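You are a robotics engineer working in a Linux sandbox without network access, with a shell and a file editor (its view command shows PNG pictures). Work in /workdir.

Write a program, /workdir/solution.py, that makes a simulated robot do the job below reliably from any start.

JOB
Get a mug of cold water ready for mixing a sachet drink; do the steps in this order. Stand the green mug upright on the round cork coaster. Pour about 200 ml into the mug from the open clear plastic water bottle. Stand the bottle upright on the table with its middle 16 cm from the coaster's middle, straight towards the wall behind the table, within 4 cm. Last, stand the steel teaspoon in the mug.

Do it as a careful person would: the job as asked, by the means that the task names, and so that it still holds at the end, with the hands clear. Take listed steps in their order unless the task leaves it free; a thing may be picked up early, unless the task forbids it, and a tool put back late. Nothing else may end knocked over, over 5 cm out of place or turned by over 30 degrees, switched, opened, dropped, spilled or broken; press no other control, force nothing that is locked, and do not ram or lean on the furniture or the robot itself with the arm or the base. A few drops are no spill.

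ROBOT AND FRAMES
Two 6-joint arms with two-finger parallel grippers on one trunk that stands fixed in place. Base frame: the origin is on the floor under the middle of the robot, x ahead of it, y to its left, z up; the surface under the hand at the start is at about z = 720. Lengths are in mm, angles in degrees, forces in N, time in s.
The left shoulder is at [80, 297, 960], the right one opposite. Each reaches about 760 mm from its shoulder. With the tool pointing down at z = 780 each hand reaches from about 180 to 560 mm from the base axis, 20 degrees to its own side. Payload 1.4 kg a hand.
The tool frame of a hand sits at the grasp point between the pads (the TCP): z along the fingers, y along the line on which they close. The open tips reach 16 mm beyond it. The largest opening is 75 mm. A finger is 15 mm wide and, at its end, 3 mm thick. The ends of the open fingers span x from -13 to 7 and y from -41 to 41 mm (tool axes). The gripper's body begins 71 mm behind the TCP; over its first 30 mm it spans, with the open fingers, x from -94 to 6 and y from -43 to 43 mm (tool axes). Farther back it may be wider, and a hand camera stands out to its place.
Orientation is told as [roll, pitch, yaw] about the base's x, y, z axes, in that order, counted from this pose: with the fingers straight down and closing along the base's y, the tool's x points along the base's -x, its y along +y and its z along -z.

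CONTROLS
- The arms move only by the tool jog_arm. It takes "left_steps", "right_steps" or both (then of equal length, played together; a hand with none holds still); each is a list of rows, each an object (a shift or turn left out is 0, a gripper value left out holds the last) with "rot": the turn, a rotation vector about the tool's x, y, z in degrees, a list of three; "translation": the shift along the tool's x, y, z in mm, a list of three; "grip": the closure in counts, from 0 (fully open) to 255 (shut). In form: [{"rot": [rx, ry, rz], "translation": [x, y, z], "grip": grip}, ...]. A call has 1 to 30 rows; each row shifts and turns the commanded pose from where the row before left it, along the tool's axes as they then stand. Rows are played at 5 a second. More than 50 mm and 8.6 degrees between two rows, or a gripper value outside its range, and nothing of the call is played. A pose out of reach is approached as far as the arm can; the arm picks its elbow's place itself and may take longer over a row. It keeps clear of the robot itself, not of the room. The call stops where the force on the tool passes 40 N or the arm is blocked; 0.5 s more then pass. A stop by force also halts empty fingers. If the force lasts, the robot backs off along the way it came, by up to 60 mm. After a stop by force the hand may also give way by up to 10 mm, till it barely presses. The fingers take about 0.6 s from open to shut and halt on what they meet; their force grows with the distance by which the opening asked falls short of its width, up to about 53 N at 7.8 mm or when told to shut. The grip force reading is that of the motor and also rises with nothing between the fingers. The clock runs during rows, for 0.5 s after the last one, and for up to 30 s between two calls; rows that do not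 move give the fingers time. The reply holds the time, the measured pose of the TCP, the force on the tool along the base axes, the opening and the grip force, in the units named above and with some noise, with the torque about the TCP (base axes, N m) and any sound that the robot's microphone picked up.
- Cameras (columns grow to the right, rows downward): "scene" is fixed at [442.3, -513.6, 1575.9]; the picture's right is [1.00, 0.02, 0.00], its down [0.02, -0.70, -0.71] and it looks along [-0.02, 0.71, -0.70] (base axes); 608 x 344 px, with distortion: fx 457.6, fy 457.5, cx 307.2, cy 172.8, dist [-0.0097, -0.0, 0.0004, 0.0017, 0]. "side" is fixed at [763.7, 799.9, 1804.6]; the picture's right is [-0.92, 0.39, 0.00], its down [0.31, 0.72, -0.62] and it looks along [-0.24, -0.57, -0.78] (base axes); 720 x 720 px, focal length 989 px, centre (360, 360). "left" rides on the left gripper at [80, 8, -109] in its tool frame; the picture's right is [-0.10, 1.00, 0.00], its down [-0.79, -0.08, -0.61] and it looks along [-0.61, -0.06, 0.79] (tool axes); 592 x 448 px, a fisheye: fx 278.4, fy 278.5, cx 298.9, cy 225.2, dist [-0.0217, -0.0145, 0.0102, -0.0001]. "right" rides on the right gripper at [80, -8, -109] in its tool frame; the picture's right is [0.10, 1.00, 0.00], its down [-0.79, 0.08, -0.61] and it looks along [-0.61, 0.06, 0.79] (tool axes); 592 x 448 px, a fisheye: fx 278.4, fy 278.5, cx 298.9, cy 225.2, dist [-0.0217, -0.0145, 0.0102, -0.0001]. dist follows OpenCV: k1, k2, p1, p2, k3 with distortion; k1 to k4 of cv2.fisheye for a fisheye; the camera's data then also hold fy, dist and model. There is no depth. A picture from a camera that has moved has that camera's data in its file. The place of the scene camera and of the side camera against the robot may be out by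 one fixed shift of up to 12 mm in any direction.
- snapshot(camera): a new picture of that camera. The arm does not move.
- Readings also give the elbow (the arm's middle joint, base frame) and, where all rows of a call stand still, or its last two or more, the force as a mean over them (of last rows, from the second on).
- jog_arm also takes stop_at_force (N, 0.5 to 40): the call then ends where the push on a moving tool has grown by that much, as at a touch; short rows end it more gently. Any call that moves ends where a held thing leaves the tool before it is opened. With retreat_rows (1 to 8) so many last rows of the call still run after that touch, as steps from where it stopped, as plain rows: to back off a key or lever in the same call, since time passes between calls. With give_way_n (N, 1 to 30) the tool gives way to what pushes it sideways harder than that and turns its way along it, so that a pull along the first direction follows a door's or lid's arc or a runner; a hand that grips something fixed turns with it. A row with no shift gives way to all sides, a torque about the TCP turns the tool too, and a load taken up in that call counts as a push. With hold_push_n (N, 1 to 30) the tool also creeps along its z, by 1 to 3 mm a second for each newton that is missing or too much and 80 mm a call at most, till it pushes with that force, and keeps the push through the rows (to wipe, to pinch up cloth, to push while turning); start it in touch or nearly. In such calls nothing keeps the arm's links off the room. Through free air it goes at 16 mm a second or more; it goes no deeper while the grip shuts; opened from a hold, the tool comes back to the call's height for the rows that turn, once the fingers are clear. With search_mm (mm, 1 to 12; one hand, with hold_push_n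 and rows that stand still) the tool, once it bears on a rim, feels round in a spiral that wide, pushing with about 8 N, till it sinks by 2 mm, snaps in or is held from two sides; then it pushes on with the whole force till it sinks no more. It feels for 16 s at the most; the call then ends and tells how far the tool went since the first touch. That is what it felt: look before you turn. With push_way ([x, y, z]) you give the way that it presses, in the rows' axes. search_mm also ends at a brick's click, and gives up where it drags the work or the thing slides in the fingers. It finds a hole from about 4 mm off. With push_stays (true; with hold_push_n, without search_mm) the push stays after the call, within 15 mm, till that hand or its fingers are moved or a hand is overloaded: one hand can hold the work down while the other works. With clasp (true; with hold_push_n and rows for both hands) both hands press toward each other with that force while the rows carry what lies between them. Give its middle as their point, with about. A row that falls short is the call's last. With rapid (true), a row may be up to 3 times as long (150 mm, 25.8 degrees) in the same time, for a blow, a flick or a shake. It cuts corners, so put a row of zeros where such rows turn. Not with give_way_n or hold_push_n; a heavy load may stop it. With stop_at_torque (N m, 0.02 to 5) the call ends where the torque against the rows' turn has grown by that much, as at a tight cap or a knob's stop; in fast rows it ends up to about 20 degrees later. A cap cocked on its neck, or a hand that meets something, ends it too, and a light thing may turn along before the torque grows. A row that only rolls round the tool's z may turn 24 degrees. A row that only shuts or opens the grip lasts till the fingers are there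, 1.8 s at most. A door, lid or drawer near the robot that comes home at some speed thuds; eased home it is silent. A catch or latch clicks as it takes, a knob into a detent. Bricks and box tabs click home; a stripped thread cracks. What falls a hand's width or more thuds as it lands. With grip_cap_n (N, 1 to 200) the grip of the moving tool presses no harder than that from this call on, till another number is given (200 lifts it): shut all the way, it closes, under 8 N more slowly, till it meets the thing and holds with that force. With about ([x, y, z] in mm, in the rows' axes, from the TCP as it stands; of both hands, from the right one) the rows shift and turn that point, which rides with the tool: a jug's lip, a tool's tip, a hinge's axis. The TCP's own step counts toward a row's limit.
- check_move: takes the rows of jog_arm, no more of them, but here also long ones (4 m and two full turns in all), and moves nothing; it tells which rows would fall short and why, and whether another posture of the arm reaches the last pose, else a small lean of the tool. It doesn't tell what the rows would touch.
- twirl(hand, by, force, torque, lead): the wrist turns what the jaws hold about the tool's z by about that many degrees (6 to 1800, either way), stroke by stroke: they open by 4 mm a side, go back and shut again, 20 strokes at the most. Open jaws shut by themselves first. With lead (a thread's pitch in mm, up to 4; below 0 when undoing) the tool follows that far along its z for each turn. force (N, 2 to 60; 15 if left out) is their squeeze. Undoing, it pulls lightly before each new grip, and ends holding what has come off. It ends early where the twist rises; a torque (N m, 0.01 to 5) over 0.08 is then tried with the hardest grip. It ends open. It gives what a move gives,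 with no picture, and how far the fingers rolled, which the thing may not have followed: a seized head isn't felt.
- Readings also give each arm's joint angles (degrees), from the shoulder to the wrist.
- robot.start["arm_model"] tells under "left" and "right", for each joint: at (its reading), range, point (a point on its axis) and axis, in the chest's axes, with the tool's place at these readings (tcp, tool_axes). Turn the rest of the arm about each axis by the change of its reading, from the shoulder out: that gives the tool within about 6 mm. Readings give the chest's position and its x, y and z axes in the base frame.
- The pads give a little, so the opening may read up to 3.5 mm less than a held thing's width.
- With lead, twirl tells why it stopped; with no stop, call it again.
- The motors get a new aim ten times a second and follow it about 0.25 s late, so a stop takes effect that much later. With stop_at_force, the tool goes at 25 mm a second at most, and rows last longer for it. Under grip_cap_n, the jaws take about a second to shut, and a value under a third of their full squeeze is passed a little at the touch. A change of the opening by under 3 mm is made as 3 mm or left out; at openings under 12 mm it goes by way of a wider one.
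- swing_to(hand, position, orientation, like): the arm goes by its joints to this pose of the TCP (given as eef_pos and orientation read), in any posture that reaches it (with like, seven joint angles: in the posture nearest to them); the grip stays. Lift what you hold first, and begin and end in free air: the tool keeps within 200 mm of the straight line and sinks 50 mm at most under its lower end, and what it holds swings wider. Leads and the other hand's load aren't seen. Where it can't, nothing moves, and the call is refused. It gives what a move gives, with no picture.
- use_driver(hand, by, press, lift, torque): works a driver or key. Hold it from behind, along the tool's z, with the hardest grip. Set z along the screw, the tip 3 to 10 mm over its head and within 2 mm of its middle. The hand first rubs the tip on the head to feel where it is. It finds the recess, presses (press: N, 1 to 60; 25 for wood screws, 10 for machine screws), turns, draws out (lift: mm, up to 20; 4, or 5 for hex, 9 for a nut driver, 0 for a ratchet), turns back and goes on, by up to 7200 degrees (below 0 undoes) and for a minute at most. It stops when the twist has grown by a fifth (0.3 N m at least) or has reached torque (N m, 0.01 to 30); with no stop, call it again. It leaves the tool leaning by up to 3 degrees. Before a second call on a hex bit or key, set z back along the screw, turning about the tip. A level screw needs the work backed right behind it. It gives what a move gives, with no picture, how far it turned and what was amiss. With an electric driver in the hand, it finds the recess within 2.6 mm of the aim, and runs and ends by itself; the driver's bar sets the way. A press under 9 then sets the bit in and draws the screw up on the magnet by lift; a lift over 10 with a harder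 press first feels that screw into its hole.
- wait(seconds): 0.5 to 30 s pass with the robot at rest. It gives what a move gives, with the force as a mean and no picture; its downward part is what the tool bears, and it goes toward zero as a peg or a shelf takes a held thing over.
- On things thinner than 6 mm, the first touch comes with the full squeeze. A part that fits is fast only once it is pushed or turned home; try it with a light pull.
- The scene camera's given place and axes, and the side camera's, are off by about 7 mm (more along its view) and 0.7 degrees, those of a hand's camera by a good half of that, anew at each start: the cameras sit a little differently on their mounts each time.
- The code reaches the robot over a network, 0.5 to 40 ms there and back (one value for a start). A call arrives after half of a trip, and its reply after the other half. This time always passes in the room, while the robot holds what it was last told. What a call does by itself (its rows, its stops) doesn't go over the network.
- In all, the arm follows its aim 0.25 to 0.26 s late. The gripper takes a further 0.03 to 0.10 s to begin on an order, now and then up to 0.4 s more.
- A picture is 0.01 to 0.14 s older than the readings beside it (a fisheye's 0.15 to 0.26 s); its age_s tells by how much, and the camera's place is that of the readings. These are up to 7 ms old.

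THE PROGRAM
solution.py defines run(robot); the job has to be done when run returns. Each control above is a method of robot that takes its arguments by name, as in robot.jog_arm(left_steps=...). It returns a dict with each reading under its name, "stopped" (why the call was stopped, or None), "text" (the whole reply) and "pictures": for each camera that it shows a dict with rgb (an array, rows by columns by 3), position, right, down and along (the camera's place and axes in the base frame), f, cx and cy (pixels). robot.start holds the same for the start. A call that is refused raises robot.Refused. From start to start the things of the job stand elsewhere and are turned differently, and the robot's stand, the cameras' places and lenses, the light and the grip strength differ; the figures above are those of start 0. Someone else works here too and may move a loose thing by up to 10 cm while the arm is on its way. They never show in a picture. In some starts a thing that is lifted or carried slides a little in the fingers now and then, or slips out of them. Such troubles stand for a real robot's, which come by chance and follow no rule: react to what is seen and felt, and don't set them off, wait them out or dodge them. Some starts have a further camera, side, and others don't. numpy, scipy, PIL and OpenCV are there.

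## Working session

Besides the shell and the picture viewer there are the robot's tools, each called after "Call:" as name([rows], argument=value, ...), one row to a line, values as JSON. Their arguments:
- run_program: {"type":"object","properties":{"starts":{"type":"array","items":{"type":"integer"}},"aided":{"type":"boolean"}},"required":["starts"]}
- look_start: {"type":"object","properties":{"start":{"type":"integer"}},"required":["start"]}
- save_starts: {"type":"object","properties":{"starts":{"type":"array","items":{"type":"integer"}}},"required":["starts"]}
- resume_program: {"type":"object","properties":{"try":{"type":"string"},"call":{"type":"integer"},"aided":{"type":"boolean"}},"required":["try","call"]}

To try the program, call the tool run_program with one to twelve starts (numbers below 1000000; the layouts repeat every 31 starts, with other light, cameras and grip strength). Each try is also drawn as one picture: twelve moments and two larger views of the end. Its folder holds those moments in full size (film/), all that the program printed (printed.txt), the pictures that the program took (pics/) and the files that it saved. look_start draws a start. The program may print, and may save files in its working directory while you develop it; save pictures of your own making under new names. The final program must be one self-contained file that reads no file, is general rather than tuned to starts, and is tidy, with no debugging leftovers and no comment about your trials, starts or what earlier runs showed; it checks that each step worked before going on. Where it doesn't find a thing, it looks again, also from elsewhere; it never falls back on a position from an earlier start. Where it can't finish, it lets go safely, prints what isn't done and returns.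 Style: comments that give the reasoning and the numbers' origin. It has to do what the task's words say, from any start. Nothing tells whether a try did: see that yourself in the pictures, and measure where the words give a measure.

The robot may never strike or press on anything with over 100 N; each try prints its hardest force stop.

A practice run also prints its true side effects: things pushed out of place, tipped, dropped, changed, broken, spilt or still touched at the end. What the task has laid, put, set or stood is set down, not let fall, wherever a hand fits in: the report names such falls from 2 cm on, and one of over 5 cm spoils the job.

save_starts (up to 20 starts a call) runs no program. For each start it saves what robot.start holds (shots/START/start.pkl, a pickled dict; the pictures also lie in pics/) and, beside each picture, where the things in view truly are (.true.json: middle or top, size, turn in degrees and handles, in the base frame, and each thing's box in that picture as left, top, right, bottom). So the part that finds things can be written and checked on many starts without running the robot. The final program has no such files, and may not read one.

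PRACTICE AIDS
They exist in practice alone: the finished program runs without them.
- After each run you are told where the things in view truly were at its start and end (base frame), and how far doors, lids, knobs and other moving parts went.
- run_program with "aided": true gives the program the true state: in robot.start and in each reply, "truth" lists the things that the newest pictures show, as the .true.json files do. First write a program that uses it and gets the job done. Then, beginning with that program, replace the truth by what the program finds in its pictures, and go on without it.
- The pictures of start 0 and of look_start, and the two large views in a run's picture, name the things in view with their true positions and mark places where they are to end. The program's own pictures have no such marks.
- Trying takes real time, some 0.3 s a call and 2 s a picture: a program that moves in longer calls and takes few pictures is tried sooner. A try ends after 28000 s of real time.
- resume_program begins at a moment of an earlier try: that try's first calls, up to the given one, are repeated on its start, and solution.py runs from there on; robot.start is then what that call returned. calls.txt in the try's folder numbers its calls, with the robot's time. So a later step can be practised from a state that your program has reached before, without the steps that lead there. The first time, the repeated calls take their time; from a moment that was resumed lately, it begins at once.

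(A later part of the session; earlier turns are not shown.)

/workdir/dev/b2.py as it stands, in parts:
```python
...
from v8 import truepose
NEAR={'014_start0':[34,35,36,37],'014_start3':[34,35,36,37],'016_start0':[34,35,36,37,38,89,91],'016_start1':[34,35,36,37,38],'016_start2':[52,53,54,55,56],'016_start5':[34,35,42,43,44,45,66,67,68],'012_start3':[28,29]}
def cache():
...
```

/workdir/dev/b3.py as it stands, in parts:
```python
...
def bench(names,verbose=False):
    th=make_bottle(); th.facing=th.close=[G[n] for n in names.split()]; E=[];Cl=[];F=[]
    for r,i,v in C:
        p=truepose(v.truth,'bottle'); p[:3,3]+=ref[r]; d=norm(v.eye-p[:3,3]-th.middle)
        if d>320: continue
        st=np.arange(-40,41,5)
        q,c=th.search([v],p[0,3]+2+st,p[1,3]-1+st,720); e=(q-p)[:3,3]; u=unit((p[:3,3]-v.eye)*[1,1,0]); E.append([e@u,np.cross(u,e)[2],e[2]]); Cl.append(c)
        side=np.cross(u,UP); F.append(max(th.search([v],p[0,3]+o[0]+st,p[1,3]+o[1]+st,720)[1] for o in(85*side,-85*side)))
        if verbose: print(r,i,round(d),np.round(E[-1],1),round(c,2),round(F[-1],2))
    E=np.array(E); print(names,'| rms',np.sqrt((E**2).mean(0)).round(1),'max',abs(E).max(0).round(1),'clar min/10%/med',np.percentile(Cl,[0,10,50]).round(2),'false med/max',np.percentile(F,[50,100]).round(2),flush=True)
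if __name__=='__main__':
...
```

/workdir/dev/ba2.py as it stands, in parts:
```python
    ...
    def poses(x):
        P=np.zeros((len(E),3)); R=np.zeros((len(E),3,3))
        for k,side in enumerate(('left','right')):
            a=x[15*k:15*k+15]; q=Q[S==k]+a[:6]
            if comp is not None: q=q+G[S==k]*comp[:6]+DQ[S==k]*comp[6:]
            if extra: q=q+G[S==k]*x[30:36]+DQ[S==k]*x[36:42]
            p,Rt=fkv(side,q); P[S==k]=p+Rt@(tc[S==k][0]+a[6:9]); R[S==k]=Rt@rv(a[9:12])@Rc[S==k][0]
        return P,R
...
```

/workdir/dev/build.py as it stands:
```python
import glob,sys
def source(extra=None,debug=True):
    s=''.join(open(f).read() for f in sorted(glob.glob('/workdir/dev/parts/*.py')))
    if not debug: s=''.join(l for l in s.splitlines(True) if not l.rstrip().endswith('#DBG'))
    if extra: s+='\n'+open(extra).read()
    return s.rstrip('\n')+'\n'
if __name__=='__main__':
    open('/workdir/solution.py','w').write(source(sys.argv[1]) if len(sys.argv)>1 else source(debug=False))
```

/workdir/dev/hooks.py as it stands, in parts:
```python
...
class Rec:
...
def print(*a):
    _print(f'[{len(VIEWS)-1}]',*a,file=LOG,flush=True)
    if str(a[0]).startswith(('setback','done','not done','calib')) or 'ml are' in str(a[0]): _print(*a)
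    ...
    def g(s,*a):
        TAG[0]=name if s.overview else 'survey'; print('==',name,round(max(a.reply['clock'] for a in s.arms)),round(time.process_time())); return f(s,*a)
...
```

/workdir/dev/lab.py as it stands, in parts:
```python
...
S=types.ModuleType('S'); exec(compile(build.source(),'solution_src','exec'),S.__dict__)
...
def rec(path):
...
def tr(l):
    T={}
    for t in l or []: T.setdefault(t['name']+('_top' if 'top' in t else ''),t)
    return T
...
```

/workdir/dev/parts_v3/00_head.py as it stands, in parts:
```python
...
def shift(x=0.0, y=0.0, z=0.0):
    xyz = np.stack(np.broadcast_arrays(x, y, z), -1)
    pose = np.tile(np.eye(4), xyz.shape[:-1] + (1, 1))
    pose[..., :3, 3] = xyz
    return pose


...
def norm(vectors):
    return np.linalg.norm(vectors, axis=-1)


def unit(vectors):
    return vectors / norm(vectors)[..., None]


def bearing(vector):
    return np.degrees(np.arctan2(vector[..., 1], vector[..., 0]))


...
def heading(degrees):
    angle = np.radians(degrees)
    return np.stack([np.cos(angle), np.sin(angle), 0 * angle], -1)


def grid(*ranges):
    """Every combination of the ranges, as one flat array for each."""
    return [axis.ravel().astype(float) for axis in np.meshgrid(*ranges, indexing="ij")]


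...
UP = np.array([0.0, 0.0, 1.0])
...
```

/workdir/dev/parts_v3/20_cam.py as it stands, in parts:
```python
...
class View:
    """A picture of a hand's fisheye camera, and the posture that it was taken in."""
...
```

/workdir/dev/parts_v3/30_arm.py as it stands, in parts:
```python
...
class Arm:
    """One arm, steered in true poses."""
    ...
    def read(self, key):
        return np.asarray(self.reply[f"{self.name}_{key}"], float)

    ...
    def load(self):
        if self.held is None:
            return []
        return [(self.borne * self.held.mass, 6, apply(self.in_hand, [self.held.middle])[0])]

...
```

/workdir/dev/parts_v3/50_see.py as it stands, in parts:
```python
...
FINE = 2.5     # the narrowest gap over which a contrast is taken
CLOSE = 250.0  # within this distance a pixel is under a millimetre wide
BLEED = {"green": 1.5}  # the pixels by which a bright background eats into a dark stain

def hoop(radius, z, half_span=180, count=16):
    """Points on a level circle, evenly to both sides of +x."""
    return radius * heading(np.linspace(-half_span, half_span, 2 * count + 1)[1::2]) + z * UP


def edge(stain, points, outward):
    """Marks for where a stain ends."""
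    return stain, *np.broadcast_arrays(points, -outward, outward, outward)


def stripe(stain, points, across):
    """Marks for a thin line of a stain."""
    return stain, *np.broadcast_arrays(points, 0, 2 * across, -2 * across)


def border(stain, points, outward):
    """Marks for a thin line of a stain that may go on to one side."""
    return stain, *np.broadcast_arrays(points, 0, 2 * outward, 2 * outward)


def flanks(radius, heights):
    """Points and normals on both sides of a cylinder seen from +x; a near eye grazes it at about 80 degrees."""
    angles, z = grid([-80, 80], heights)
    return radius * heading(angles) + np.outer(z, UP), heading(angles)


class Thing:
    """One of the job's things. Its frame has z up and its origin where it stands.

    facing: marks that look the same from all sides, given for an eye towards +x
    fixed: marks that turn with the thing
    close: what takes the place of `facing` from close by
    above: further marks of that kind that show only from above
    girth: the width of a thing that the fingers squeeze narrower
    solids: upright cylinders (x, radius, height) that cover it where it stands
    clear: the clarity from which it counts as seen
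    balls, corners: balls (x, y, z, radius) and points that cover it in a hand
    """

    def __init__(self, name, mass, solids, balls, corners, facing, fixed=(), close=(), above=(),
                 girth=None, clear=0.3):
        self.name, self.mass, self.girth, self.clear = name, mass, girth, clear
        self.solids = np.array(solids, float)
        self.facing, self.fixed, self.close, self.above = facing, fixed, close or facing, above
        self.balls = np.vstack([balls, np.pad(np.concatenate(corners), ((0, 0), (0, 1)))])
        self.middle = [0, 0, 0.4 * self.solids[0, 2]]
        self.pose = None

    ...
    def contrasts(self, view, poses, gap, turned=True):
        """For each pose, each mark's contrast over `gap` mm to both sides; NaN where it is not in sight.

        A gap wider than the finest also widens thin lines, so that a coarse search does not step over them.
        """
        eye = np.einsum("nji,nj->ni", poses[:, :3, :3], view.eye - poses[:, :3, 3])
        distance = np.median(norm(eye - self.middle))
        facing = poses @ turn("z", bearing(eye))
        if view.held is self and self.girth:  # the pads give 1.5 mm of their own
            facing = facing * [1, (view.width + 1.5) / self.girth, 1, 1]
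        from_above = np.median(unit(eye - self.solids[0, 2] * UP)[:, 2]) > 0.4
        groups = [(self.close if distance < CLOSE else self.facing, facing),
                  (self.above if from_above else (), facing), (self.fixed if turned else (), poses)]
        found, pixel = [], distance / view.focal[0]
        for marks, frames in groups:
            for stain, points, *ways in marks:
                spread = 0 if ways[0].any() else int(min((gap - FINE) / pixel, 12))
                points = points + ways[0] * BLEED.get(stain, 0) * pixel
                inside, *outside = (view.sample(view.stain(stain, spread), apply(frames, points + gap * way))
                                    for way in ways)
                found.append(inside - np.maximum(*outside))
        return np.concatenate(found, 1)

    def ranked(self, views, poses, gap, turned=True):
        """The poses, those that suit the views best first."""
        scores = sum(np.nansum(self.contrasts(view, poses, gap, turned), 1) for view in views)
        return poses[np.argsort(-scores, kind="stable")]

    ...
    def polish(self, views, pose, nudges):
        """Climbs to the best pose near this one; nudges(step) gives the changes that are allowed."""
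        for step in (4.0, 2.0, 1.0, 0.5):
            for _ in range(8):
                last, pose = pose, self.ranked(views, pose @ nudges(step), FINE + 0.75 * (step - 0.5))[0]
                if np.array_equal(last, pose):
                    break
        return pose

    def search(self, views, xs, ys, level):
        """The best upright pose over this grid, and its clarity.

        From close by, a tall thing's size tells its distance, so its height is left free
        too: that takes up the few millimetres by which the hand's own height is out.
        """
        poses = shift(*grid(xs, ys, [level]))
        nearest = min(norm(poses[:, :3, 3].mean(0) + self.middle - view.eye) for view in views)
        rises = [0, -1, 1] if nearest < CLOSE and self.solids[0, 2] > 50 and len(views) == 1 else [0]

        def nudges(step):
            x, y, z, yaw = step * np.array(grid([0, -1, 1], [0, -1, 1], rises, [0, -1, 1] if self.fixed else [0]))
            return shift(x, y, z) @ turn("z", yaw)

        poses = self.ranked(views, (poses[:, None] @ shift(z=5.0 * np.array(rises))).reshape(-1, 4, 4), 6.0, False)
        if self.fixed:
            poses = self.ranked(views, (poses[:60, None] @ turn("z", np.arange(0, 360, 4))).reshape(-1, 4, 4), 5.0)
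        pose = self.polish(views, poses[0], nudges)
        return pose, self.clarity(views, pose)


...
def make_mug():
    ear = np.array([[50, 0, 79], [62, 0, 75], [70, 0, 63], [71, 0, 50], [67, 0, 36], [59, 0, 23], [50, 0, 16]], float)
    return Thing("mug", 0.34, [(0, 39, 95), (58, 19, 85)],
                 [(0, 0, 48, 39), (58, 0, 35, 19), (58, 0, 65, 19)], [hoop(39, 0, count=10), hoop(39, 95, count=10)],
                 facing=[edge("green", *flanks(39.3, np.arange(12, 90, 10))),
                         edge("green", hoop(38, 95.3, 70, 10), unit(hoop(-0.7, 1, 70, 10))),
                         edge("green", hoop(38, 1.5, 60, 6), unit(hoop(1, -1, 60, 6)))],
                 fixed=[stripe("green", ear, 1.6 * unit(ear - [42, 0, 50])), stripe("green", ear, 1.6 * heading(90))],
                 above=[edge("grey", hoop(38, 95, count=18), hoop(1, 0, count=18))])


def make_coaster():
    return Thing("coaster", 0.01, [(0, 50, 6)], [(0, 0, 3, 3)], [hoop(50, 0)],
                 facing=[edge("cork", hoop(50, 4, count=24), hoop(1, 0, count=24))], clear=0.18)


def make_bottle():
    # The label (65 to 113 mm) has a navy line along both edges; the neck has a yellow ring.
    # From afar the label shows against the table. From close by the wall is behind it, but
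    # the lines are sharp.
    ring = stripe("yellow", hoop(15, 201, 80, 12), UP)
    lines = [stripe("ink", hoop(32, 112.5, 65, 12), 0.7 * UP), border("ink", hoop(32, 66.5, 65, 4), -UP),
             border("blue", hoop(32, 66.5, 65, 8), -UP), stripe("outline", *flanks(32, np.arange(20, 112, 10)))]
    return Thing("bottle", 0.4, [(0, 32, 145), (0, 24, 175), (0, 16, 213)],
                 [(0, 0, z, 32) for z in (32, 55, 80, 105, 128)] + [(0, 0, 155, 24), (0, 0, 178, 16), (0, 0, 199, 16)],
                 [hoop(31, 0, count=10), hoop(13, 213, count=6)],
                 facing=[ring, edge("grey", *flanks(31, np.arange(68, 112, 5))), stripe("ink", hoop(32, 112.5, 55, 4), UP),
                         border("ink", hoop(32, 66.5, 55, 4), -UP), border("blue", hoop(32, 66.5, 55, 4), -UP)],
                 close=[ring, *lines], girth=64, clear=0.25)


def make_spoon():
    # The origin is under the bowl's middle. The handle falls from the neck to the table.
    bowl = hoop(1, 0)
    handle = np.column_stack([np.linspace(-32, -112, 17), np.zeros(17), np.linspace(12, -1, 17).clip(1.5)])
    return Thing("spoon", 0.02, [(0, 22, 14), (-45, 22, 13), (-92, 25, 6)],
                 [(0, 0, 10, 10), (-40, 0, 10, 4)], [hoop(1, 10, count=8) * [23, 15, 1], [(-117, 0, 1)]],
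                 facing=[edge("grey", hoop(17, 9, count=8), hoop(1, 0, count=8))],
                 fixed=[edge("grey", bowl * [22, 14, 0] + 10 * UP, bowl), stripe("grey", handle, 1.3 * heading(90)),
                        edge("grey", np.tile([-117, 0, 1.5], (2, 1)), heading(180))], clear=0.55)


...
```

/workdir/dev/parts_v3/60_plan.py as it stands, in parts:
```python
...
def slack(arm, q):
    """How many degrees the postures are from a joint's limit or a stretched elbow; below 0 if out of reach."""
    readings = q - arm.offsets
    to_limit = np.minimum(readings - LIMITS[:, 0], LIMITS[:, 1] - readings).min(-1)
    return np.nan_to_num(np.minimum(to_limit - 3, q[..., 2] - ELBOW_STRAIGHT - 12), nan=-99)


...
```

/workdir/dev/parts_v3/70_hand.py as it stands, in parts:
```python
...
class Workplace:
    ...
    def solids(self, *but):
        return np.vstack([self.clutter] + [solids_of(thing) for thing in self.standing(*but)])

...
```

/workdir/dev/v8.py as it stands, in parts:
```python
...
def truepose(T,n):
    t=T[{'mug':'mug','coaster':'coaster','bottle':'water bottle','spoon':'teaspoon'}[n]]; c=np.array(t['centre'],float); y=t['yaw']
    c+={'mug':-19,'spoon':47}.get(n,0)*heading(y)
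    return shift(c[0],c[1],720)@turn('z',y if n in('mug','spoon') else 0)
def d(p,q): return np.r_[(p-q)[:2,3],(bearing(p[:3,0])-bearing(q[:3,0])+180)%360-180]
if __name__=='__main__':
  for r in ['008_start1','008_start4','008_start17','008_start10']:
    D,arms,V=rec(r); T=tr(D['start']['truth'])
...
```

View /workdir/dev/o.png

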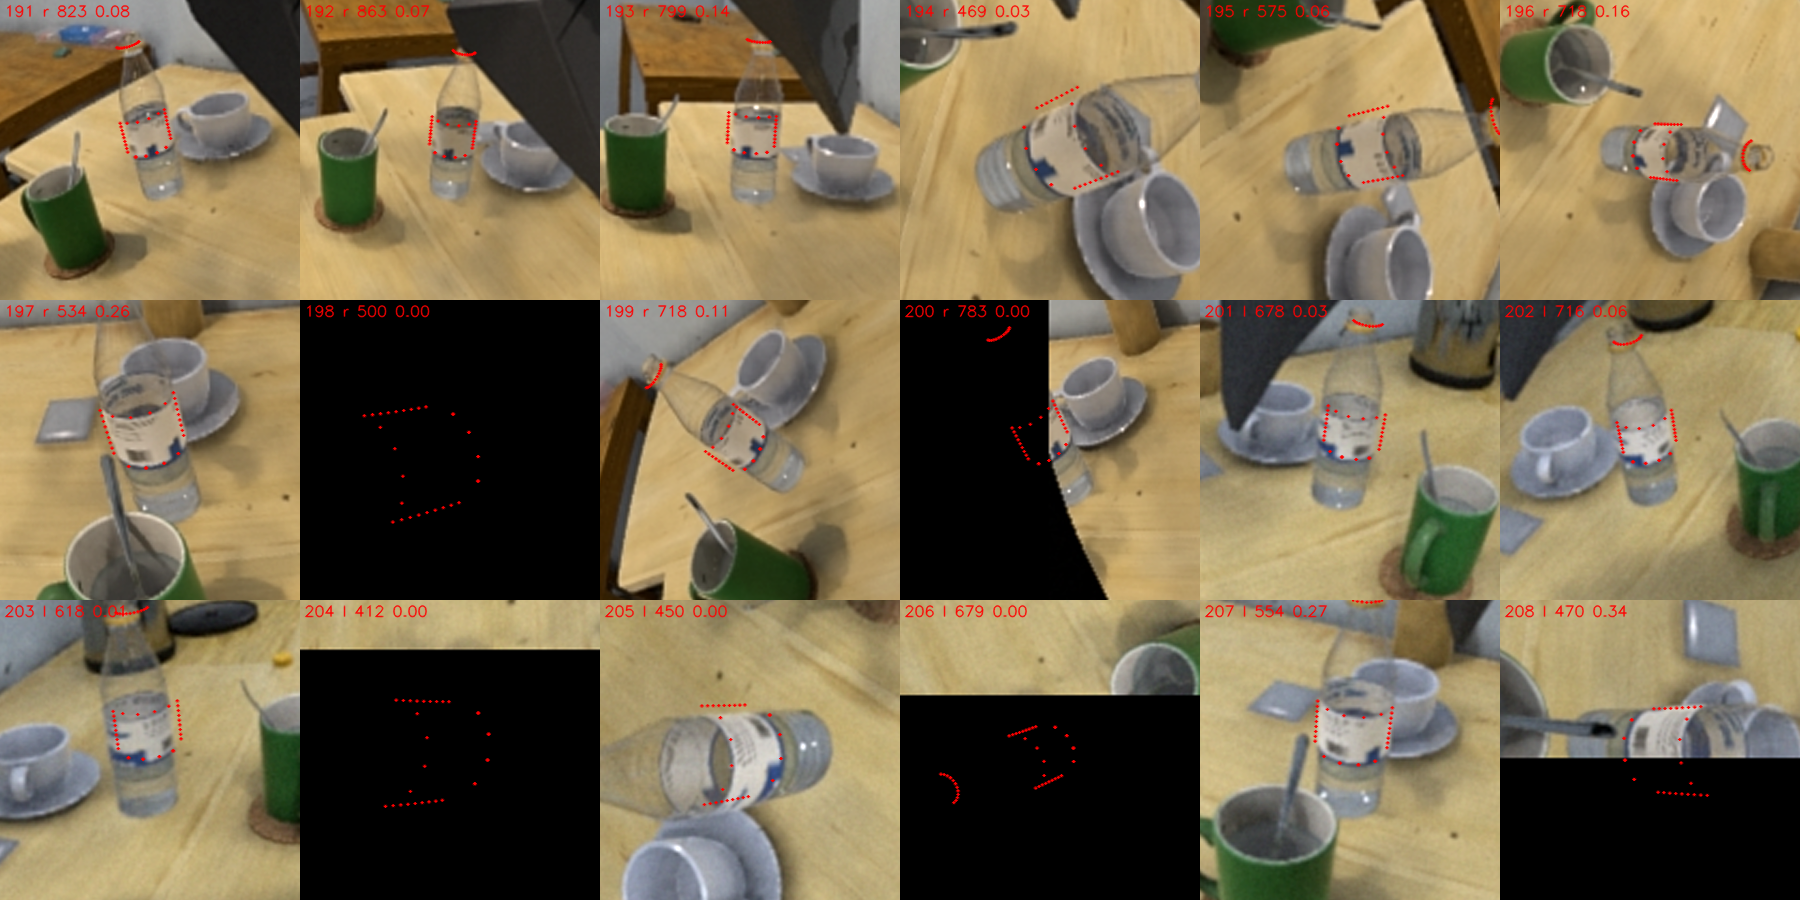

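```bash
cd /workdir/dev && python - <<'E'
s=open('parts/50_see.py').read()
s=s.replace('''CLOSE = 250.0  # within this distance a pixel is under a millimetre wide
''','''CLOSE = 330.0  # within this distance a pixel is about a millimetre wide
''')
s=s.replace('''    close: what takes the place of `facing` from close by
''','''    below: what takes the place of `facing` for an eye under the thing's top
''')
s=s.replace("fixed=(), close=(), above=(),","fixed=(), below=(), above=(),").replace("self.facing, self.fixed, self.close, self.above = facing, fixed, close or facing, above","self.facing, self.fixed, self.below, self.above = facing, fixed, below or facing, above")
s=s.replace('''        from_above = np.median(unit(eye - self.solids[0, 2] * UP)[:, 2]) > 0.4
        groups = [(self.close if distance < CLOSE else self.facing, facing),
                  (self.above if from_above else (), facing), (self.fixed if turned else (), poses)]
''','''        steepness = np.median(unit(eye - self.solids[0, 2] * UP)[:, 2])
        groups = [(self.below if steepness < 0 else self.facing, facing),
                  (self.above if steepness > 0.4 else (), facing), (self.fixed if turned else (), poses)]
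''')
s=s.replace("        for step in (4.0, 2.0, 1.0, 0.5):","        for step in (2.0, 1.0, 0.5):")
s=s.replace('''        pose = self.polish(views, poses[0], nudges)
''','''        poses = self.ranked(views, (poses[:40 // len(views) + 4, None] @ nudges(2.5)).reshape(-1, 4, 4), 3.5)
        pose = self.polish(views, poses[0], nudges)
''')
s=s.replace("close=[ring, *lines]","below=[ring, *lines]")
open('parts/50_see.py','w').write(s)
E
cat > b5.py <<'E'
from lab import *
from v8 import truepose
import time
SETS={'016_start0':[(0,22),(28,34),(121+1,142),(191,211),(191+2,211,'t')],'016_start1':[(0,22),(28,34),(69,75),(84,90)],'016_start2':[(0,22),(28,34),(46,52),(85,91),(100,106)],'016_start5':[(0,22),(28,34),(36,42)],'014_start3':[(0,22)],'008_start17':[(0,22)],'008_start4':[(0,22)],'008_start10':[(0,22)]}
C=[]
for r,ss in SETS.items():
    D,arms,V=rec(r)
    for s in ss:
        vs=V[s[0]:s[1]] if len(s)==2 else [V[191+k] for k in(2,7,9,12,17,19)]
        T={}
        for v in vs: T.update(v.truth)
        if s[0]==0:
            T.update(tr(D['start']['truth'])); c=truepose(T,'coaster'); off=(make_coaster().search(vs,c[0,3]+np.arange(-15,16,5),c[1,3]+np.arange(-15,16,5),720)[0]-c)[:3,3]
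        if s[0]==0 and len(ss)>1: C.append((r,'tour0',[vs[k] for k in(2,7,9,13,18,20)],shift(*off)@truepose(T,'bottle')))
        C.append((r,s,vs,shift(*off)@truepose(T,'bottle')))
    del D,V
G=dict(ring=stripe("yellow", hoop(15, 201, 80, 12), UP),ring6=stripe("yellow", hoop(15, 201, 80, 6), UP),fl=edge("grey", *flanks(31, np.arange(68, 112, 5))),top=stripe("ink", hoop(32, 112.5, 55, 4), UP),
 b1=border("ink", hoop(32, 66.5, 55, 4), -UP),b2=border("blue", hoop(32, 66.5, 55, 4), -UP),b8=border("ink", hoop(32, 66.5, 55, 8), -UP),bs=stripe("ink", hoop(32, 66.5, 55, 8), UP),
 foot=edge("grey", hoop(28, 1, 85, 8), unit(hoop(1, -.7, 85, 8))),ff=edge("grey", *flanks(30, np.arange(5, 30, 6))),fm=edge("grey", *flanks(30, np.arange(5, 64, 8))))
def bench(names,verbose=False):
    th=make_bottle(); th.facing=[G[n] for n in names.split()]; E=[];Cl=[];F=[]
    for r,s,vs,p in C:
        st=np.arange(-15,16,5); q,c=th.search(vs,p[0,3]+2+st,p[1,3]-1+st,720); E.append((q-p)[:2,3]); Cl.append(c)
        if len(vs)==6:
            P=shift(*grid(np.arange(200,850,7),np.arange(-550,600,7),[720])); P=P[norm((P-p)[:,:2,3])>45]; g=th.ranked(vs,P,6.0)[0]; F.append(th.search(vs,g[0,3]+st,g[1,3]+st,720)[1])
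        if verbose: print(r,s,E[-1].round(1),round(c,2),round(F[-1],2) if len(vs)==6 else '')
    E=np.array(E); print(names,'| rms',np.sqrt((E**2).mean(0)).round(1),'max',abs(E).max(0).round(1),'clar min/10%/med',np.percentile(Cl,[0,10,50]).round(2),'false med/max',np.percentile(F,[50,100]).round(2),flush=True)
if __name__=='__main__':
    for n in sys.argv[1:]: bench(n.lstrip('+'),n[0]=='+')
E
time python b5.py "+ring fl top b1 b2" "ring fl top b1 b2 foot" "ring fl top b1 b2 foot ff" "ring6 fl top b8 b2 foot ff" "ring6 fl top bs b2 foot fm"
```

```text
bash:  4992 Killed                     python b5.py "+ring fl top b1 b2" "ring fl top b1 b2 foot" "ring fl top b1 b2 foot ff" "ring6 fl top b8 b2 foot ff" "ring6 fl top bs b2 foot fm"

real	3m22.515s
user	0m31.327s
sys	0m58.993s
```

```bash
cd /workdir/dev && cat > mkc.py <<'E'
# one small pickle per set of views
import sys,os,gc
from lab import *
def dump(name,vs,**more):
    os.makedirs('cache',exist_ok=True)
    pickle.dump(dict(views=[v.extra for v in vs],arms={v.arm.name:dict(offsets=v.arm.offsets,mount=v.arm.mount,base=v.arm.base,wood=v.arm.wood) for v in vs},**more),open(f'cache/{name}.pkl','wb'))
def undump(f):
    D=pickle.load(open(f,'rb')); arms={}
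    for n,a in D['arms'].items():
        o=S.Arm.__new__(S.Arm); o.held=None; o.__dict__.update(a); o.name=n; o.side=1 if n=='left' else -1; arms[n]=o
    V=[]
    for v in D['views']:
        a=arms[v['name']]; a.bent_joints=lambda v=v:v['joints']; a.reply={a.name+'_grip_width':v['width']}; w=S.View(a,v['pic']); w.tag=v['tag']; w.truth=tr(v['truth']); w.clock=v['clock']; w.extra=v; V.append(w)
    return D,V
if __name__=='__main__':
    from v8 import truepose
    r=sys.argv[1]; D,arms,V=rec(r); T=tr(D['start']['truth'])
    for v in V[:22]: T.update(v.truth)
    c=truepose(T,'coaster'); off=(make_coaster().search(V[:22],c[0,3]+np.arange(-15,16,5),c[1,3]+np.arange(-15,16,5),720)[0]-c)[:3,3]
    sets=[[2,7,9,13,18,20]]+(eval(sys.argv[2]) if len(sys.argv)>2 else [])
    for s in sets:
        vs=[V[i] for i in s]
        for v in vs: T.update(v.truth)
        dump(f'tour_{r}_{s[0]:03d}',vs,true={n:shift(*off)@truepose(T,n) for n in('mug','coaster','bottle','spoon')},T=dict(T))
    print(r,off)
E
python mkc.py 016_start0 "[range(28,34),[122+k for k in(2,7,9,12,17,19)],[191+k for k in(2,7,9,12,17,19)]]"
python mkc.py 016_start1 "[range(28,34),range(69,75),range(84,90)]"
python mkc.py 016_start2 "[range(28,34),range(34,40),range(46,52),range(85,91),range(100,106)]"
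python mkc.py 016_start5 "[range(28,34),range(36,42)]"
for r in 014_start3 008_start17 008_start4 008_start10; do python mkc.py $r; done
cat > b5.py <<'E'
from mkc import *
G=dict(ring=stripe("yellow", hoop(15, 201, 80, 12), UP),ring6=stripe("yellow", hoop(15, 201, 80, 6), UP),fl=edge("grey", *flanks(31, np.arange(68, 112, 5))),top=stripe("ink", hoop(32, 112.5, 55, 4), UP),
 b1=border("ink", hoop(32, 66.5, 55, 4), -UP),b2=border("blue", hoop(32, 66.5, 55, 4), -UP),b8=border("ink", hoop(32, 66.5, 55, 8), -UP),bs=stripe("ink", hoop(32, 66.5, 55, 8), UP),
 foot=edge("grey", hoop(28, 1, 85, 8), unit(hoop(1, -.7, 85, 8))),ff=edge("grey", *flanks(30, np.arange(5, 30, 6))),fm=edge("grey", *flanks(30, np.arange(5, 64, 8))))
R={n:[] for n in sys.argv[1:]}
for f in sorted(glob.glob('cache/tour_*')):
    D,vs=undump(f); p=D['true']['bottle']; st=np.arange(-15,16,5)
    for n in R:
        th=make_bottle(); th.facing=[G[k] for k in n.split()]
        q,c=th.search(vs,p[0,3]+2+st,p[1,3]-1+st,720)
        P=shift(*grid(np.arange(250,850,8),np.arange(-500,500,8),[720])); P=P[norm((P-p)[:,:2,3])>45]; g=th.ranked(vs,P,6.0)[0]
        R[n].append([*(q-p)[:2,3],c,th.search(vs,g[0,3]+st,g[1,3]+st,720)[1]])
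    print(f[11:-4],*[R[n][-1] and np.round(R[n][-1],2) for n in R],flush=True)
for n,E in R.items():
    E=np.array(E); print(n,'| rms',np.sqrt((E[:,:2]**2).mean(0)).round(1),'max',abs(E[:,:2]).max(0).round(1),'clar min/10%/med',np.percentile(E[:,2],[0,10,50]).round(2),'false med/max',np.percentile(E[:,3],[50,100]).round(2))
E
time python b5.py "ring fl top b1 b2" "ring fl top b1 b2 foot ff" "ring6 fl top b8 b2 foot ff" "ring6 fl top bs b2 foot fm"
```

```text
016_start0 [-4.  0.  0.]
016_start1 [-5.   0.5  0. ]
016_start2 [-3. -4.  0.]
016_start5 [-2.5 -3.   0. ]
014_start3 [-2.  -2.5  0. ]
008_start17 [-3. -3.  0.]
008_start4 [-4.5 -2.   0. ]
008_start10 [-3.5  4.5  0. ]
008_start10_002 [1.   0.5  0.48 0.22] [1.   0.5  0.49 0.19] [0.5  0.   0.53 0.16] [1.   0.   0.51 0.13]
008_start17_002 [1.5  2.   0.59 0.17] [1.5  2.   0.62 0.15] [1.5  2.5  0.65 0.16] [1.5  2.5  0.61 0.13]
008_start4_002 [2.   0.5  0.54 0.12] [2.   0.5  0.59 0.17] [1.5  0.5  0.56 0.17] [2.   1.   0.56 0.42]
014_start3_002 [3.5  0.5  0.56 0.2 ] [3.5  0.   0.62 0.22] [3.   0.   0.63 0.16] [3.5  0.   0.61 0.24]
016_start0_002 [-1.    2.    0.51  0.12] [-1.    2.    0.56  0.16] [-1.    1.5   0.59  0.19] [-1.    2.    0.58  0.14]
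016_start0_028 [-0.5   2.5   0.48  0.13] [-0.5   2.    0.55  0.19] [-0.5   2.    0.58  0.19] [-0.5   2.    0.56  0.15]
016_start0_124 [-2.    6.    0.39  0.19] [-0.5   4.5   0.5   0.25] [0.   3.5  0.5  0.23] [1.   2.5  0.48 0.26]
016_start0_193 [-4.5   1.5   0.34  0.19] [-0.5   1.5   0.33  0.15] [-1.    3.    0.41  0.14] [0.   3.   0.43 0.26]
016_start1_002 [ 2.   -0.5   0.51  0.18] [ 1.5  -1.    0.57  0.16] [ 1.5  -1.5   0.6   0.17] [ 1.5  -1.    0.47  0.34]
016_start1_028 [ 1.5  -0.5   0.5   0.18] [ 1.   -0.5   0.49  0.16] [ 1.   -1.    0.49  0.16] [ 1.   -0.5   0.47  0.14]
016_start1_069 [-0.5   1.    0.5   0.23] [-1.    0.5   0.59  0.22] [-1.    0.    0.59  0.17] [-1.    0.5   0.53  0.32]
016_start1_084 [-0.5   1.5   0.5   0.18] [-1.    1.    0.58  0.16] [-1.5   0.5   0.6   0.17] [-1.    0.5   0.56  0.15]
016_start2_002 [1.   0.5  0.52 0.13] [1.   0.5  0.58 0.16] [0.5  0.5  0.59 0.17] [1.   0.5  0.56 0.15]
016_start2_028 [1.   0.5  0.48 0.17] [1.   0.   0.56 0.16] [1.   0.   0.59 0.31] [1.   0.   0.55 0.28]
016_start2_034 [1.5  0.5  0.49 0.17] [1.   0.   0.55 0.17] [1.   0.5  0.58 0.17] [1.   0.5  0.54 0.15]
016_start2_046 [1.   0.5  0.45 0.15] [1.   0.   0.54 0.16] [0.5  0.5  0.52 0.14] [0.5  0.5  0.49 0.28]
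016_start2_085 [-1.5   0.    0.53  0.14] [-1.5   0.    0.47  0.17] [-1.5  -0.5   0.46  0.17] [-1.    0.    0.43  0.14]
016_start2_100 [-0.5   0.    0.45  0.14] [-0.5  -0.5   0.49  0.16] [-1.5  -1.    0.46  0.16] [-0.5  -0.5   0.46  0.14]
016_start5_002 [1.5  1.   0.67 0.13] [1.5  1.   0.7  0.16] [1.5  1.5  0.7  0.16] [2.   1.   0.58 0.15]
016_start5_028 [1.   0.5  0.68 0.16] [1.5  0.5  0.71 0.17] [1.5  0.5  0.7  0.17] [2.   0.   0.59 0.14]
016_start5_036 [1.   2.5  0.68 0.13] [1.   2.   0.7  0.19] [1.   2.   0.7  0.19] [1.5  1.5  0.58 0.14]
ring fl top b1 b2 | rms [1.7 1.8] max [4.5 6. ] clar min/10%/med [0.34 0.45 0.5 ] false med/max [0.17 0.23]
ring fl top b1 b2 foot ff | rms [1.4 1.4] max [3.5 4.5] clar min/10%/med [0.33 0.49 0.56] false med/max [0.16 0.25]
ring6 fl top b8 b2 foot ff | rms [1.3 1.5] max [3.  3.5] clar min/10%/med [0.41 0.46 0.59] false med/max [0.17 0.31]
ring6 fl top bs b2 foot fm | rms [1.4 1.3] max [3.5 3. ] clar min/10%/med [0.43 0.46 0.55] false med/max [0.15 0.42]
real	2m12.275s
user	1m59.838s
sys	0m15.118s
```

```bash
cd /workdir/dev && python - <<'E'
s=open('parts/50_see.py').read()
a=s.index("def make_bottle"); b=s.index("def make_spoon")
s=s[:a]+'''def make_bottle():
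    # The label (65 to 113 mm) has a navy line along both edges; the neck has a yellow ring.
    # From above, the label and the foot show grey against the table. From below, the grey
    # wall is behind it, and only the outline tells its sides.
    heights = np.r_[20:112:10, 140:186:7.5]
    sides, outward = flanks(np.interp(heights, [135, 190], [32, 12]), heights)
    return Thing("bottle", 0.4, [(0, 32, 145), (0, 24, 175), (0, 16, 213)],
                 [(0, 0, z, 32) for z in (32, 55, 80, 105, 128)] + [(0, 0, 155, 24), (0, 0, 178, 16), (0, 0, 199, 16)],
                 [hoop(31, 0, count=10), hoop(13, 213, count=6)],
                 facing=[stripe("yellow", hoop(15, 201, 80, 6), UP), stripe("ink", hoop(32, 112.5, 55, 4), UP),
                         border("ink", hoop(32, 66.5, 55, 8), -UP), border("blue", hoop(32, 66.5, 55, 4), -UP),
                         edge("grey", *flanks(31, np.r_[5:30:6, 68:112:5])),
                         edge("grey", hoop(28, 1, 85, 8), unit(hoop(1, -0.7, 85, 8)))],
                 below=[border("yellow", hoop(15, 201, 80, 12), UP), stripe("ink", hoop(32, 112.5, 65, 12), 0.7 * UP),
                        border("ink", hoop(32, 66.5, 65, 4), -UP), border("blue", hoop(32, 66.5, 65, 8), -UP),
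                        stripe("outline", sides, outward)], girth=64)


'''+s[b:]
s=s.replace('''    angles, z = grid([-80, 80], heights)
    return radius * heading(angles) + np.outer(z, UP), heading(angles)
''','''    angles, z = grid([-80, 80], heights)
    return np.resize(radius, (len(z), 1)) * heading(angles) + np.outer(z, UP), heading(angles)
''').replace('both sides of a cylinder seen from +x','both sides of a round thing seen from +x')
open('parts/50_see.py','w').write(s)
E
python v10.py 016_start2 "[22,23,24,25,26,27]"
```

```text
(no output)
```

View /workdir/dev/o.png

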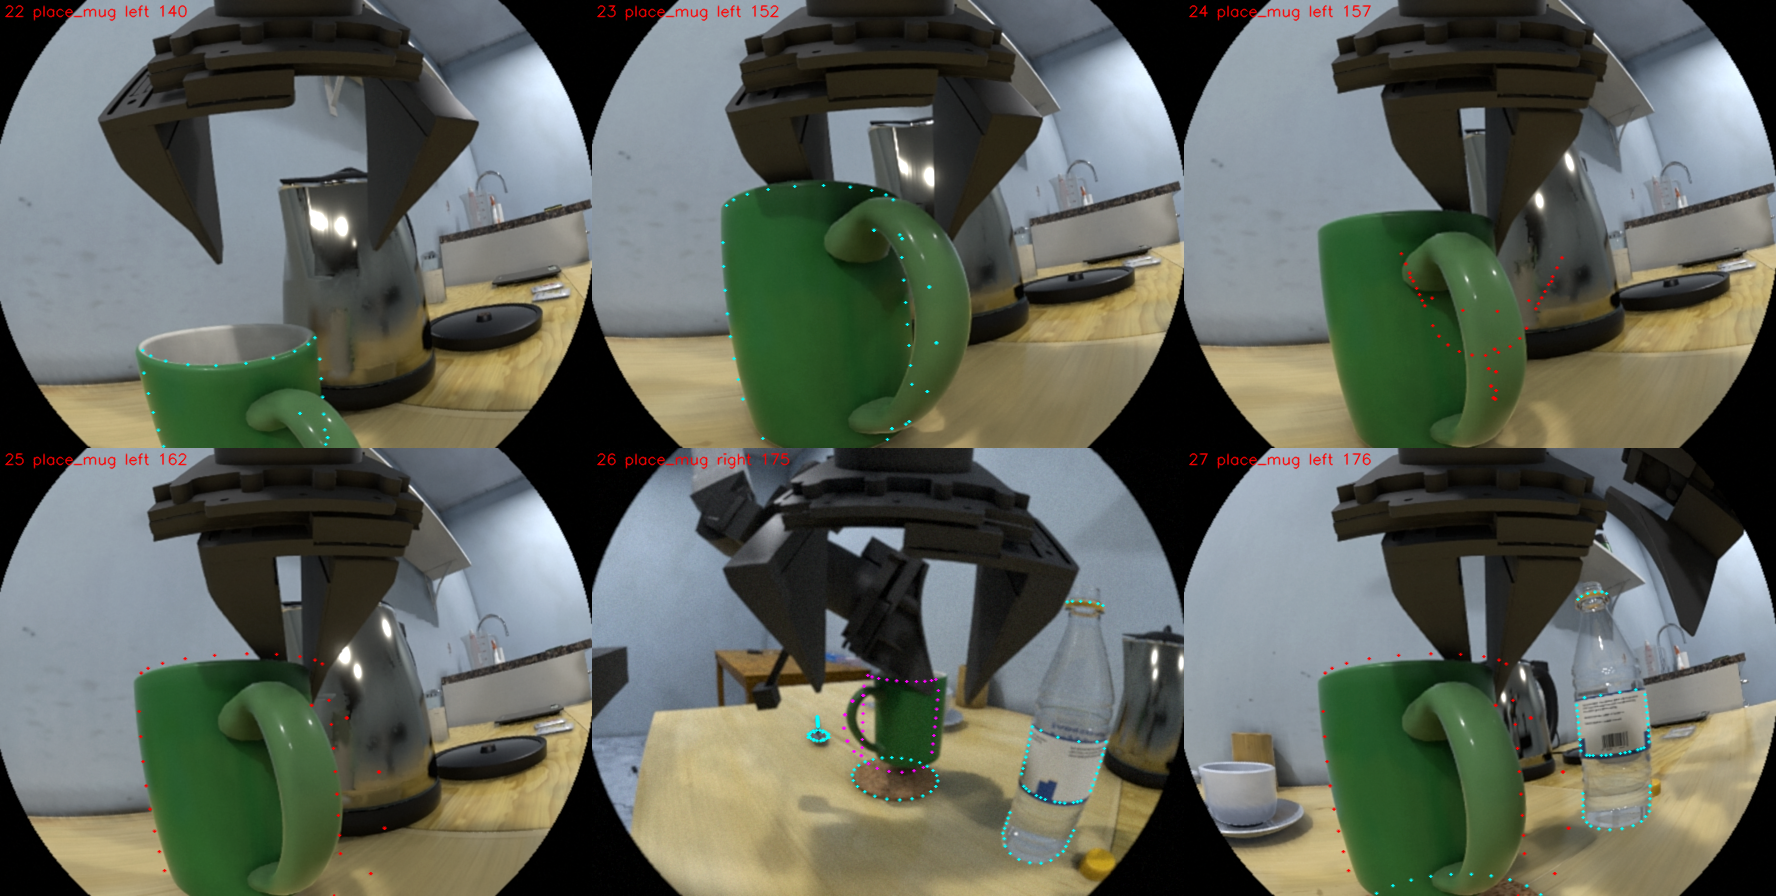

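```bash
cd /workdir/dev && cat > mkm.py <<'E'
from mkc import *
from v8 import truepose
OFF={'016_start0':(-4,0),'016_start1':(-5,.5),'016_start2':(-3,-4),'016_start5':(-2.5,-3),'014_start3':(-2,-2.5),'014_start0':(-3,0)}
for r,idx in {'016_start0':[22,23,24,41,44,50,64,67,94,105,184],'016_start1':[22,23,24,41,50,77],'016_start2':[22,23,24,40,41,42,59,70,93],'016_start5':[22,23,24,71,74,76],'014_start3':[22,23,24],'014_start0':[22,23,24]}.items():
    D,arms,V=rec(r)
    for i in idx:
        T=V[i].truth; p=shift(*OFF[r])@truepose(T,'mug'); p[2,3]=T['mug']['foot_top_z'][0]
        dump(f'mug_{r}_{i:03d}',[V[i]],true=dict(mug=p))
    del D,V
E
python mkm.py; cat > m5.py <<'E'
from mkc import *
ear = np.array([[50, 0, 79], [62, 0, 75], [70, 0, 63], [71, 0, 50], [67, 0, 36], [59, 0, 23], [50, 0, 16]], float)
out=unit(ear-[42,0,50]); Y=heading(90)
def edges(a,b,k=1): return [edge("green",ear+a*s*out,k*s*out) for s in(1,-1)]+[edge("green",ear+b*s*Y,k*s*Y) for s in(1,-1)]
old=make_mug().fixed
VAR={'old':old,'e56':edges(5,6.5),'e56+old':edges(5,6.5)+old,'out+old':[edges(5,6.5)[k] for k in(0,2,3)]+old}
R={n:[] for n in VAR}
for f in sorted(glob.glob('cache/tour_*')+glob.glob('cache/mug_*')):
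    D,vs=undump(f); p=D['true']['mug']; st=np.arange(-15,16,5) if len(vs)>1 else np.arange(-40,41,5)
    if len(vs)>1: p[2,3]=D['T']['mug']['foot_top_z'][0]
    for n in R:
        th=make_mug(); th.fixed=VAR[n]
        q,c=th.search(vs,p[0,3]+2+st,p[1,3]-1+st,p[2,3])
        R[n].append([norm((q-p)[:2,3]),abs((bearing(q[:3,0])-bearing(p[:3,0])+180)%360-180),100*c,len(vs)])
    if max(max(R[n][-1][0]/5,R[n][-1][1]/15) for n in R)>1: print(f[6:-4],*[np.round(R[n][-1][:3]) for n in R],flush=True)
for n,E in R.items():
    E=np.array(E); print(n,'| rms',np.sqrt((E[:,0]**2).mean(0)).round(1),'yaw fails tour/single',((E[:,1]>20)&(E[:,3]>1)).sum(),((E[:,1]>20)&(E[:,3]==1)).sum(),'clar min/10%/med',np.percentile(E[:,2],[0,10,50]).round())
E
time python m5.py
```

```text
mug_014_start0_024 [ 8.  5. 79.] [ 6.  6. 71.] [ 6.  6. 67.] [ 6.  3. 66.]
mug_016_start0_022 [ 6.  2. 71.] [ 5.  5. 65.] [ 5.  2. 66.] [ 5.  2. 68.]
mug_016_start0_023 [ 6.  4. 75.] [ 5.  3. 69.] [ 6.  4. 68.] [ 6.  4. 64.]
mug_016_start0_024 [ 9.  4. 80.] [ 6.  2. 75.] [ 7.  2. 70.] [ 8.  2. 67.]
mug_016_start0_041 [  2. 162.  57.] [ 2.  2. 54.] [ 2.  2. 47.] [ 2.  2. 52.]
mug_016_start0_044 [  2. 162.  61.] [ 3.  2. 57.] [ 3.  2. 50.] [ 3.  2. 55.]
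mug_016_start0_050 [  3. 161.  60.] [ 3.  0. 56.] [ 3.  1. 49.] [ 3.  1. 54.]
mug_016_start0_105 [ 6.  0. 67.] [ 5.  0. 64.] [ 5.  0. 64.] [ 5.  0. 67.]
mug_016_start1_041 [ 6.  1. 67.] [ 6.  1. 61.] [ 6.  1. 63.] [ 6.  1. 64.]
mug_016_start1_077 [ 4. 21. 67.] [ 8.  4. 61.] [ 8.  2. 51.] [ 8.  2. 56.]
mug_016_start2_022 [  2. 132.  52.] [  1. 110.  44.] [  4. 109.  33.] [  2. 110.  39.]
mug_016_start2_023 [  4. 164.  44.] [ 3. 34. 49.] [ 4. 34. 42.] [ 3. 34. 48.]
mug_016_start2_024 [11. 30. 53.] [ 11. 144.  48.] [ 11. 144.  37.] [ 11. 144.  42.]
mug_016_start2_041 [ 6.  4. 84.] [ 5.  4. 77.] [ 3.  6. 73.] [ 4.  6. 73.]
mug_016_start2_042 [ 6.  5. 82.] [ 5.  6. 76.] [ 5.  6. 73.] [ 5.  6. 71.]
mug_016_start2_059 [ 5.  2. 69.] [ 3.  2. 64.] [ 4.  2. 64.] [ 3.  1. 67.]
mug_016_start2_093 [ 6.  2. 75.] [ 7.  3. 73.] [ 6.  3. 73.] [ 6.  3. 72.]
mug_016_start5_022 [ 6.  1. 83.] [ 6.  1. 77.] [ 6.  2. 76.] [ 4.  2. 73.]
mug_016_start5_023 [ 5.  6. 78.] [ 5.  3. 72.] [ 5.  6. 71.] [ 5.  6. 69.]
mug_016_start5_024 [ 6.  6. 79.] [ 6.  4. 71.] [ 5.  6. 71.] [ 5.  6. 68.]
mug_016_start5_071 [ 2. 44. 37.] [ 2. 44. 31.] [ 2. 44. 28.] [ 2. 44. 30.]
mug_016_start5_074 [ 2. 45. 36.] [ 2. 44. 31.] [ 2. 45. 28.] [ 2. 45. 30.]
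tour_016_start2_002 [  1. 150.  58.] [ 1. 22. 54.] [ 1. 15. 47.] [ 1. 14. 52.]
tour_016_start2_028 [  1. 118.  62.] [ 2.  0. 53.] [ 2.  0. 49.] [ 2.  0. 51.]
tour_016_start2_034 [  2. 118.  59.] [ 2.  0. 51.] [ 2.  0. 48.] [ 2.  0. 50.]
tour_016_start2_046 [  2. 111.  59.] [ 2.  0. 54.] [ 2.  1. 51.] [ 2.  1. 53.]
tour_016_start2_085 [  2. 166.  54.] [ 2.  1. 51.] [ 2.  1. 47.] [ 2.  1. 49.]
tour_016_start2_100 [  2. 112.  52.] [ 2.  1. 50.] [ 2.  1. 47.] [ 2.  1. 48.]
old | rms 4.1 yaw fails tour/single 6 9 clar min/10%/med [27. 50. 69.]
e56 | rms 3.9 yaw fails tour/single 1 5 clar min/10%/med [28. 47. 63.]
e56+old | rms 3.9 yaw fails tour/single 0 5 clar min/10%/med [26. 37. 63.]
out+old | rms 3.9 yaw fails tour/single 0 5 clar min/10%/med [29. 42. 64.]
real	1m47.475s
user	1m46.010s
sys	0m1.600s
```

```bash
cd /workdir/dev && python - <<'E'
s=open('parts/50_see.py').read()
s=s.replace('''    return Thing("mug", 0.34,''','''    round_ear = [side * way for side in (1, -1) for way in (5 * unit(ear - [42, 0, 50]), 6.5 * heading(90))]
    return Thing("mug", 0.34,''')
s=s.replace('''fixed=[stripe("green", ear, 1.6 * unit(ear - [42, 0, 50])), stripe("green", ear, 1.6 * heading(90))],''','''fixed=[edge("green", ear + way, unit(way)) for way in round_ear],''')
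open('parts/50_see.py','w').write(s)
E
cat > n1.py <<'E'
from lab import *
D,arms,V=rec('016_start5')
for v in V[76:86]: print(v.arm.name,v.joints, slack(v.arm,v.joints+v.arm.offsets))
print(arms['left'].offsets)
print([ (c['name'],c['read']) for c in D['calls'][-12:]])
E
python n1.py; python mock.py "[14]" "('move','coaster','mug')" -v | head -30
```

```text
left [ 26.4   14.02  80.29  65.02  65.46 -88.56] 19.98299167937654
left [-35.9    0.62  92.58  69.09  72.2  -44.06] 15.906138259210408
left [-29.    10.68  60.16  77.45  73.91 -58.96] 7.550056016168696
left [-33.    29.72  59.48  72.88  47.21 -74.86] 12.117377571060857
left [ 48.    12.95 102.76   8.46 112.64 -51.74] 62.35559932148524
left [   9.8   -10.12  129.95    7.64   62.59 -106.26] 8.740000000000009
left [ 74.9    2.71  65.46  78.75 121.81 -50.36] 6.25306671329335
left [ 39.1    4.05  87.78  67.95 114.64  41.66] 17.048027041429208
left [  0.6  -13.84 122.06  15.77  90.37  74.06] 40.94000000000001
left [-15.8   34.52  39.45  87.94  70.82   3.64] -2.93763380974967
[ 0.24  0.37  0.29 -3.26  1.72 -1.68]
[('right', array([  2.5,  28.8, 130.1, -31.3,  72. ,  -7.1])), ('right', array([  2.7,  28.8, 130.1, -31.5,  72.1,  -7.2])), ('right', array([  2.6,  28.9, 130. , -31.5,  72. ,  -7.2])), ('right', array([  2.6,  28.9, 130. , -31.5,  72. ,  -7.2])), ('right', array([  2.6,  29.1, 130.1, -32.6,  72. ,  -7.2])), ('right', array([  2.6,  29.1, 130.1, -32.6,  72. ,  -7.2])), ('right', array([  2.7,  31.9, 130. , -36.5,  72.2,  -7.2])), ('right', array([  2.7,  31.8, 130.3, -36.6,  72.3,  -7.3])), ('right', array([  2.8,  31.8, 130.3, -36.6,  72.3,  -7.3])), ('right', array([  0.6,  12.3, 137.3, -24. ,  70.5,  -8.7])), ('right', array([  0.6,  12.3, 137.3, -24. ,  70.5,  -8.7])), ('right', array([-30. , -20. ,  99. ,  70.5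,  89.9,   0.2]))]
  spot coaster l 22 [0. 0. 0.] 0 0.7
  spot mug l 22 [0. 0. 0.] 111 0.7
  spot bottle l 22 [0. 0. 0.] 0 0.7
  spot spoon l 22 [0. 0. 0.] -124 0.7
mug right 50 1 [23. 66. 49. 28. 95.  6.] [-0.1 -0.6 -0.8]
  spot mug r 1 [0. 0. 0.] 111 0.7
  spot mug r 1 [0. 0. 0.] 111 0.7
  at grasp [0. 0. 0.] [0. 0. 0.]
  closed 7.0 0.0
  spot mug r 1 [0. 0. 0.] 111 0.7
  in grip [-0. -0. -0.]
watch 105.0 270.0 30.0 68
  spot coaster l 1 [-18. -59.   0.] 0 0.7
setback: the coaster has been moved
  spot coaster l 3 [0. 0. 0.] 0 0.7
  spot bottle l 3 [0. 0. 0.] 0 0.7
  spot spoon l 3 [0. 0. 0.] -124 0.7
watch 105.0 330.0 50.0 60
  spot coaster l 1 [0. 0. 0.] 0 0.7
  down [ 0.  0. -7.] [0. 0. 0.]
  down [ 0.  0. -7.] [0. 0. 0.]
  spot coaster l 6 [0. 0. 0.] 0 0.7
  spot mug l 6 [0. 0. 0.] 165 0.7
  spot bottle l 6 [0. 0. 0.] 0 0.7
  spot spoon l 6 [0. 0. 0.] -124 0.7
bottle right 41 3 [  5.  30. 151. -61.  31. -27.] [ 0.4  0.9 -0.3]
  spot bottle r 1 [0. 0. 0.] 0 0.7
  spot bottle r 1 [0. 0. 0.] 0 0.7
  spot bottle r 1 [0. 0. 0.] 0 0.7
  spot bottle r 1 [0. 0. 0.] 0 0.7
```

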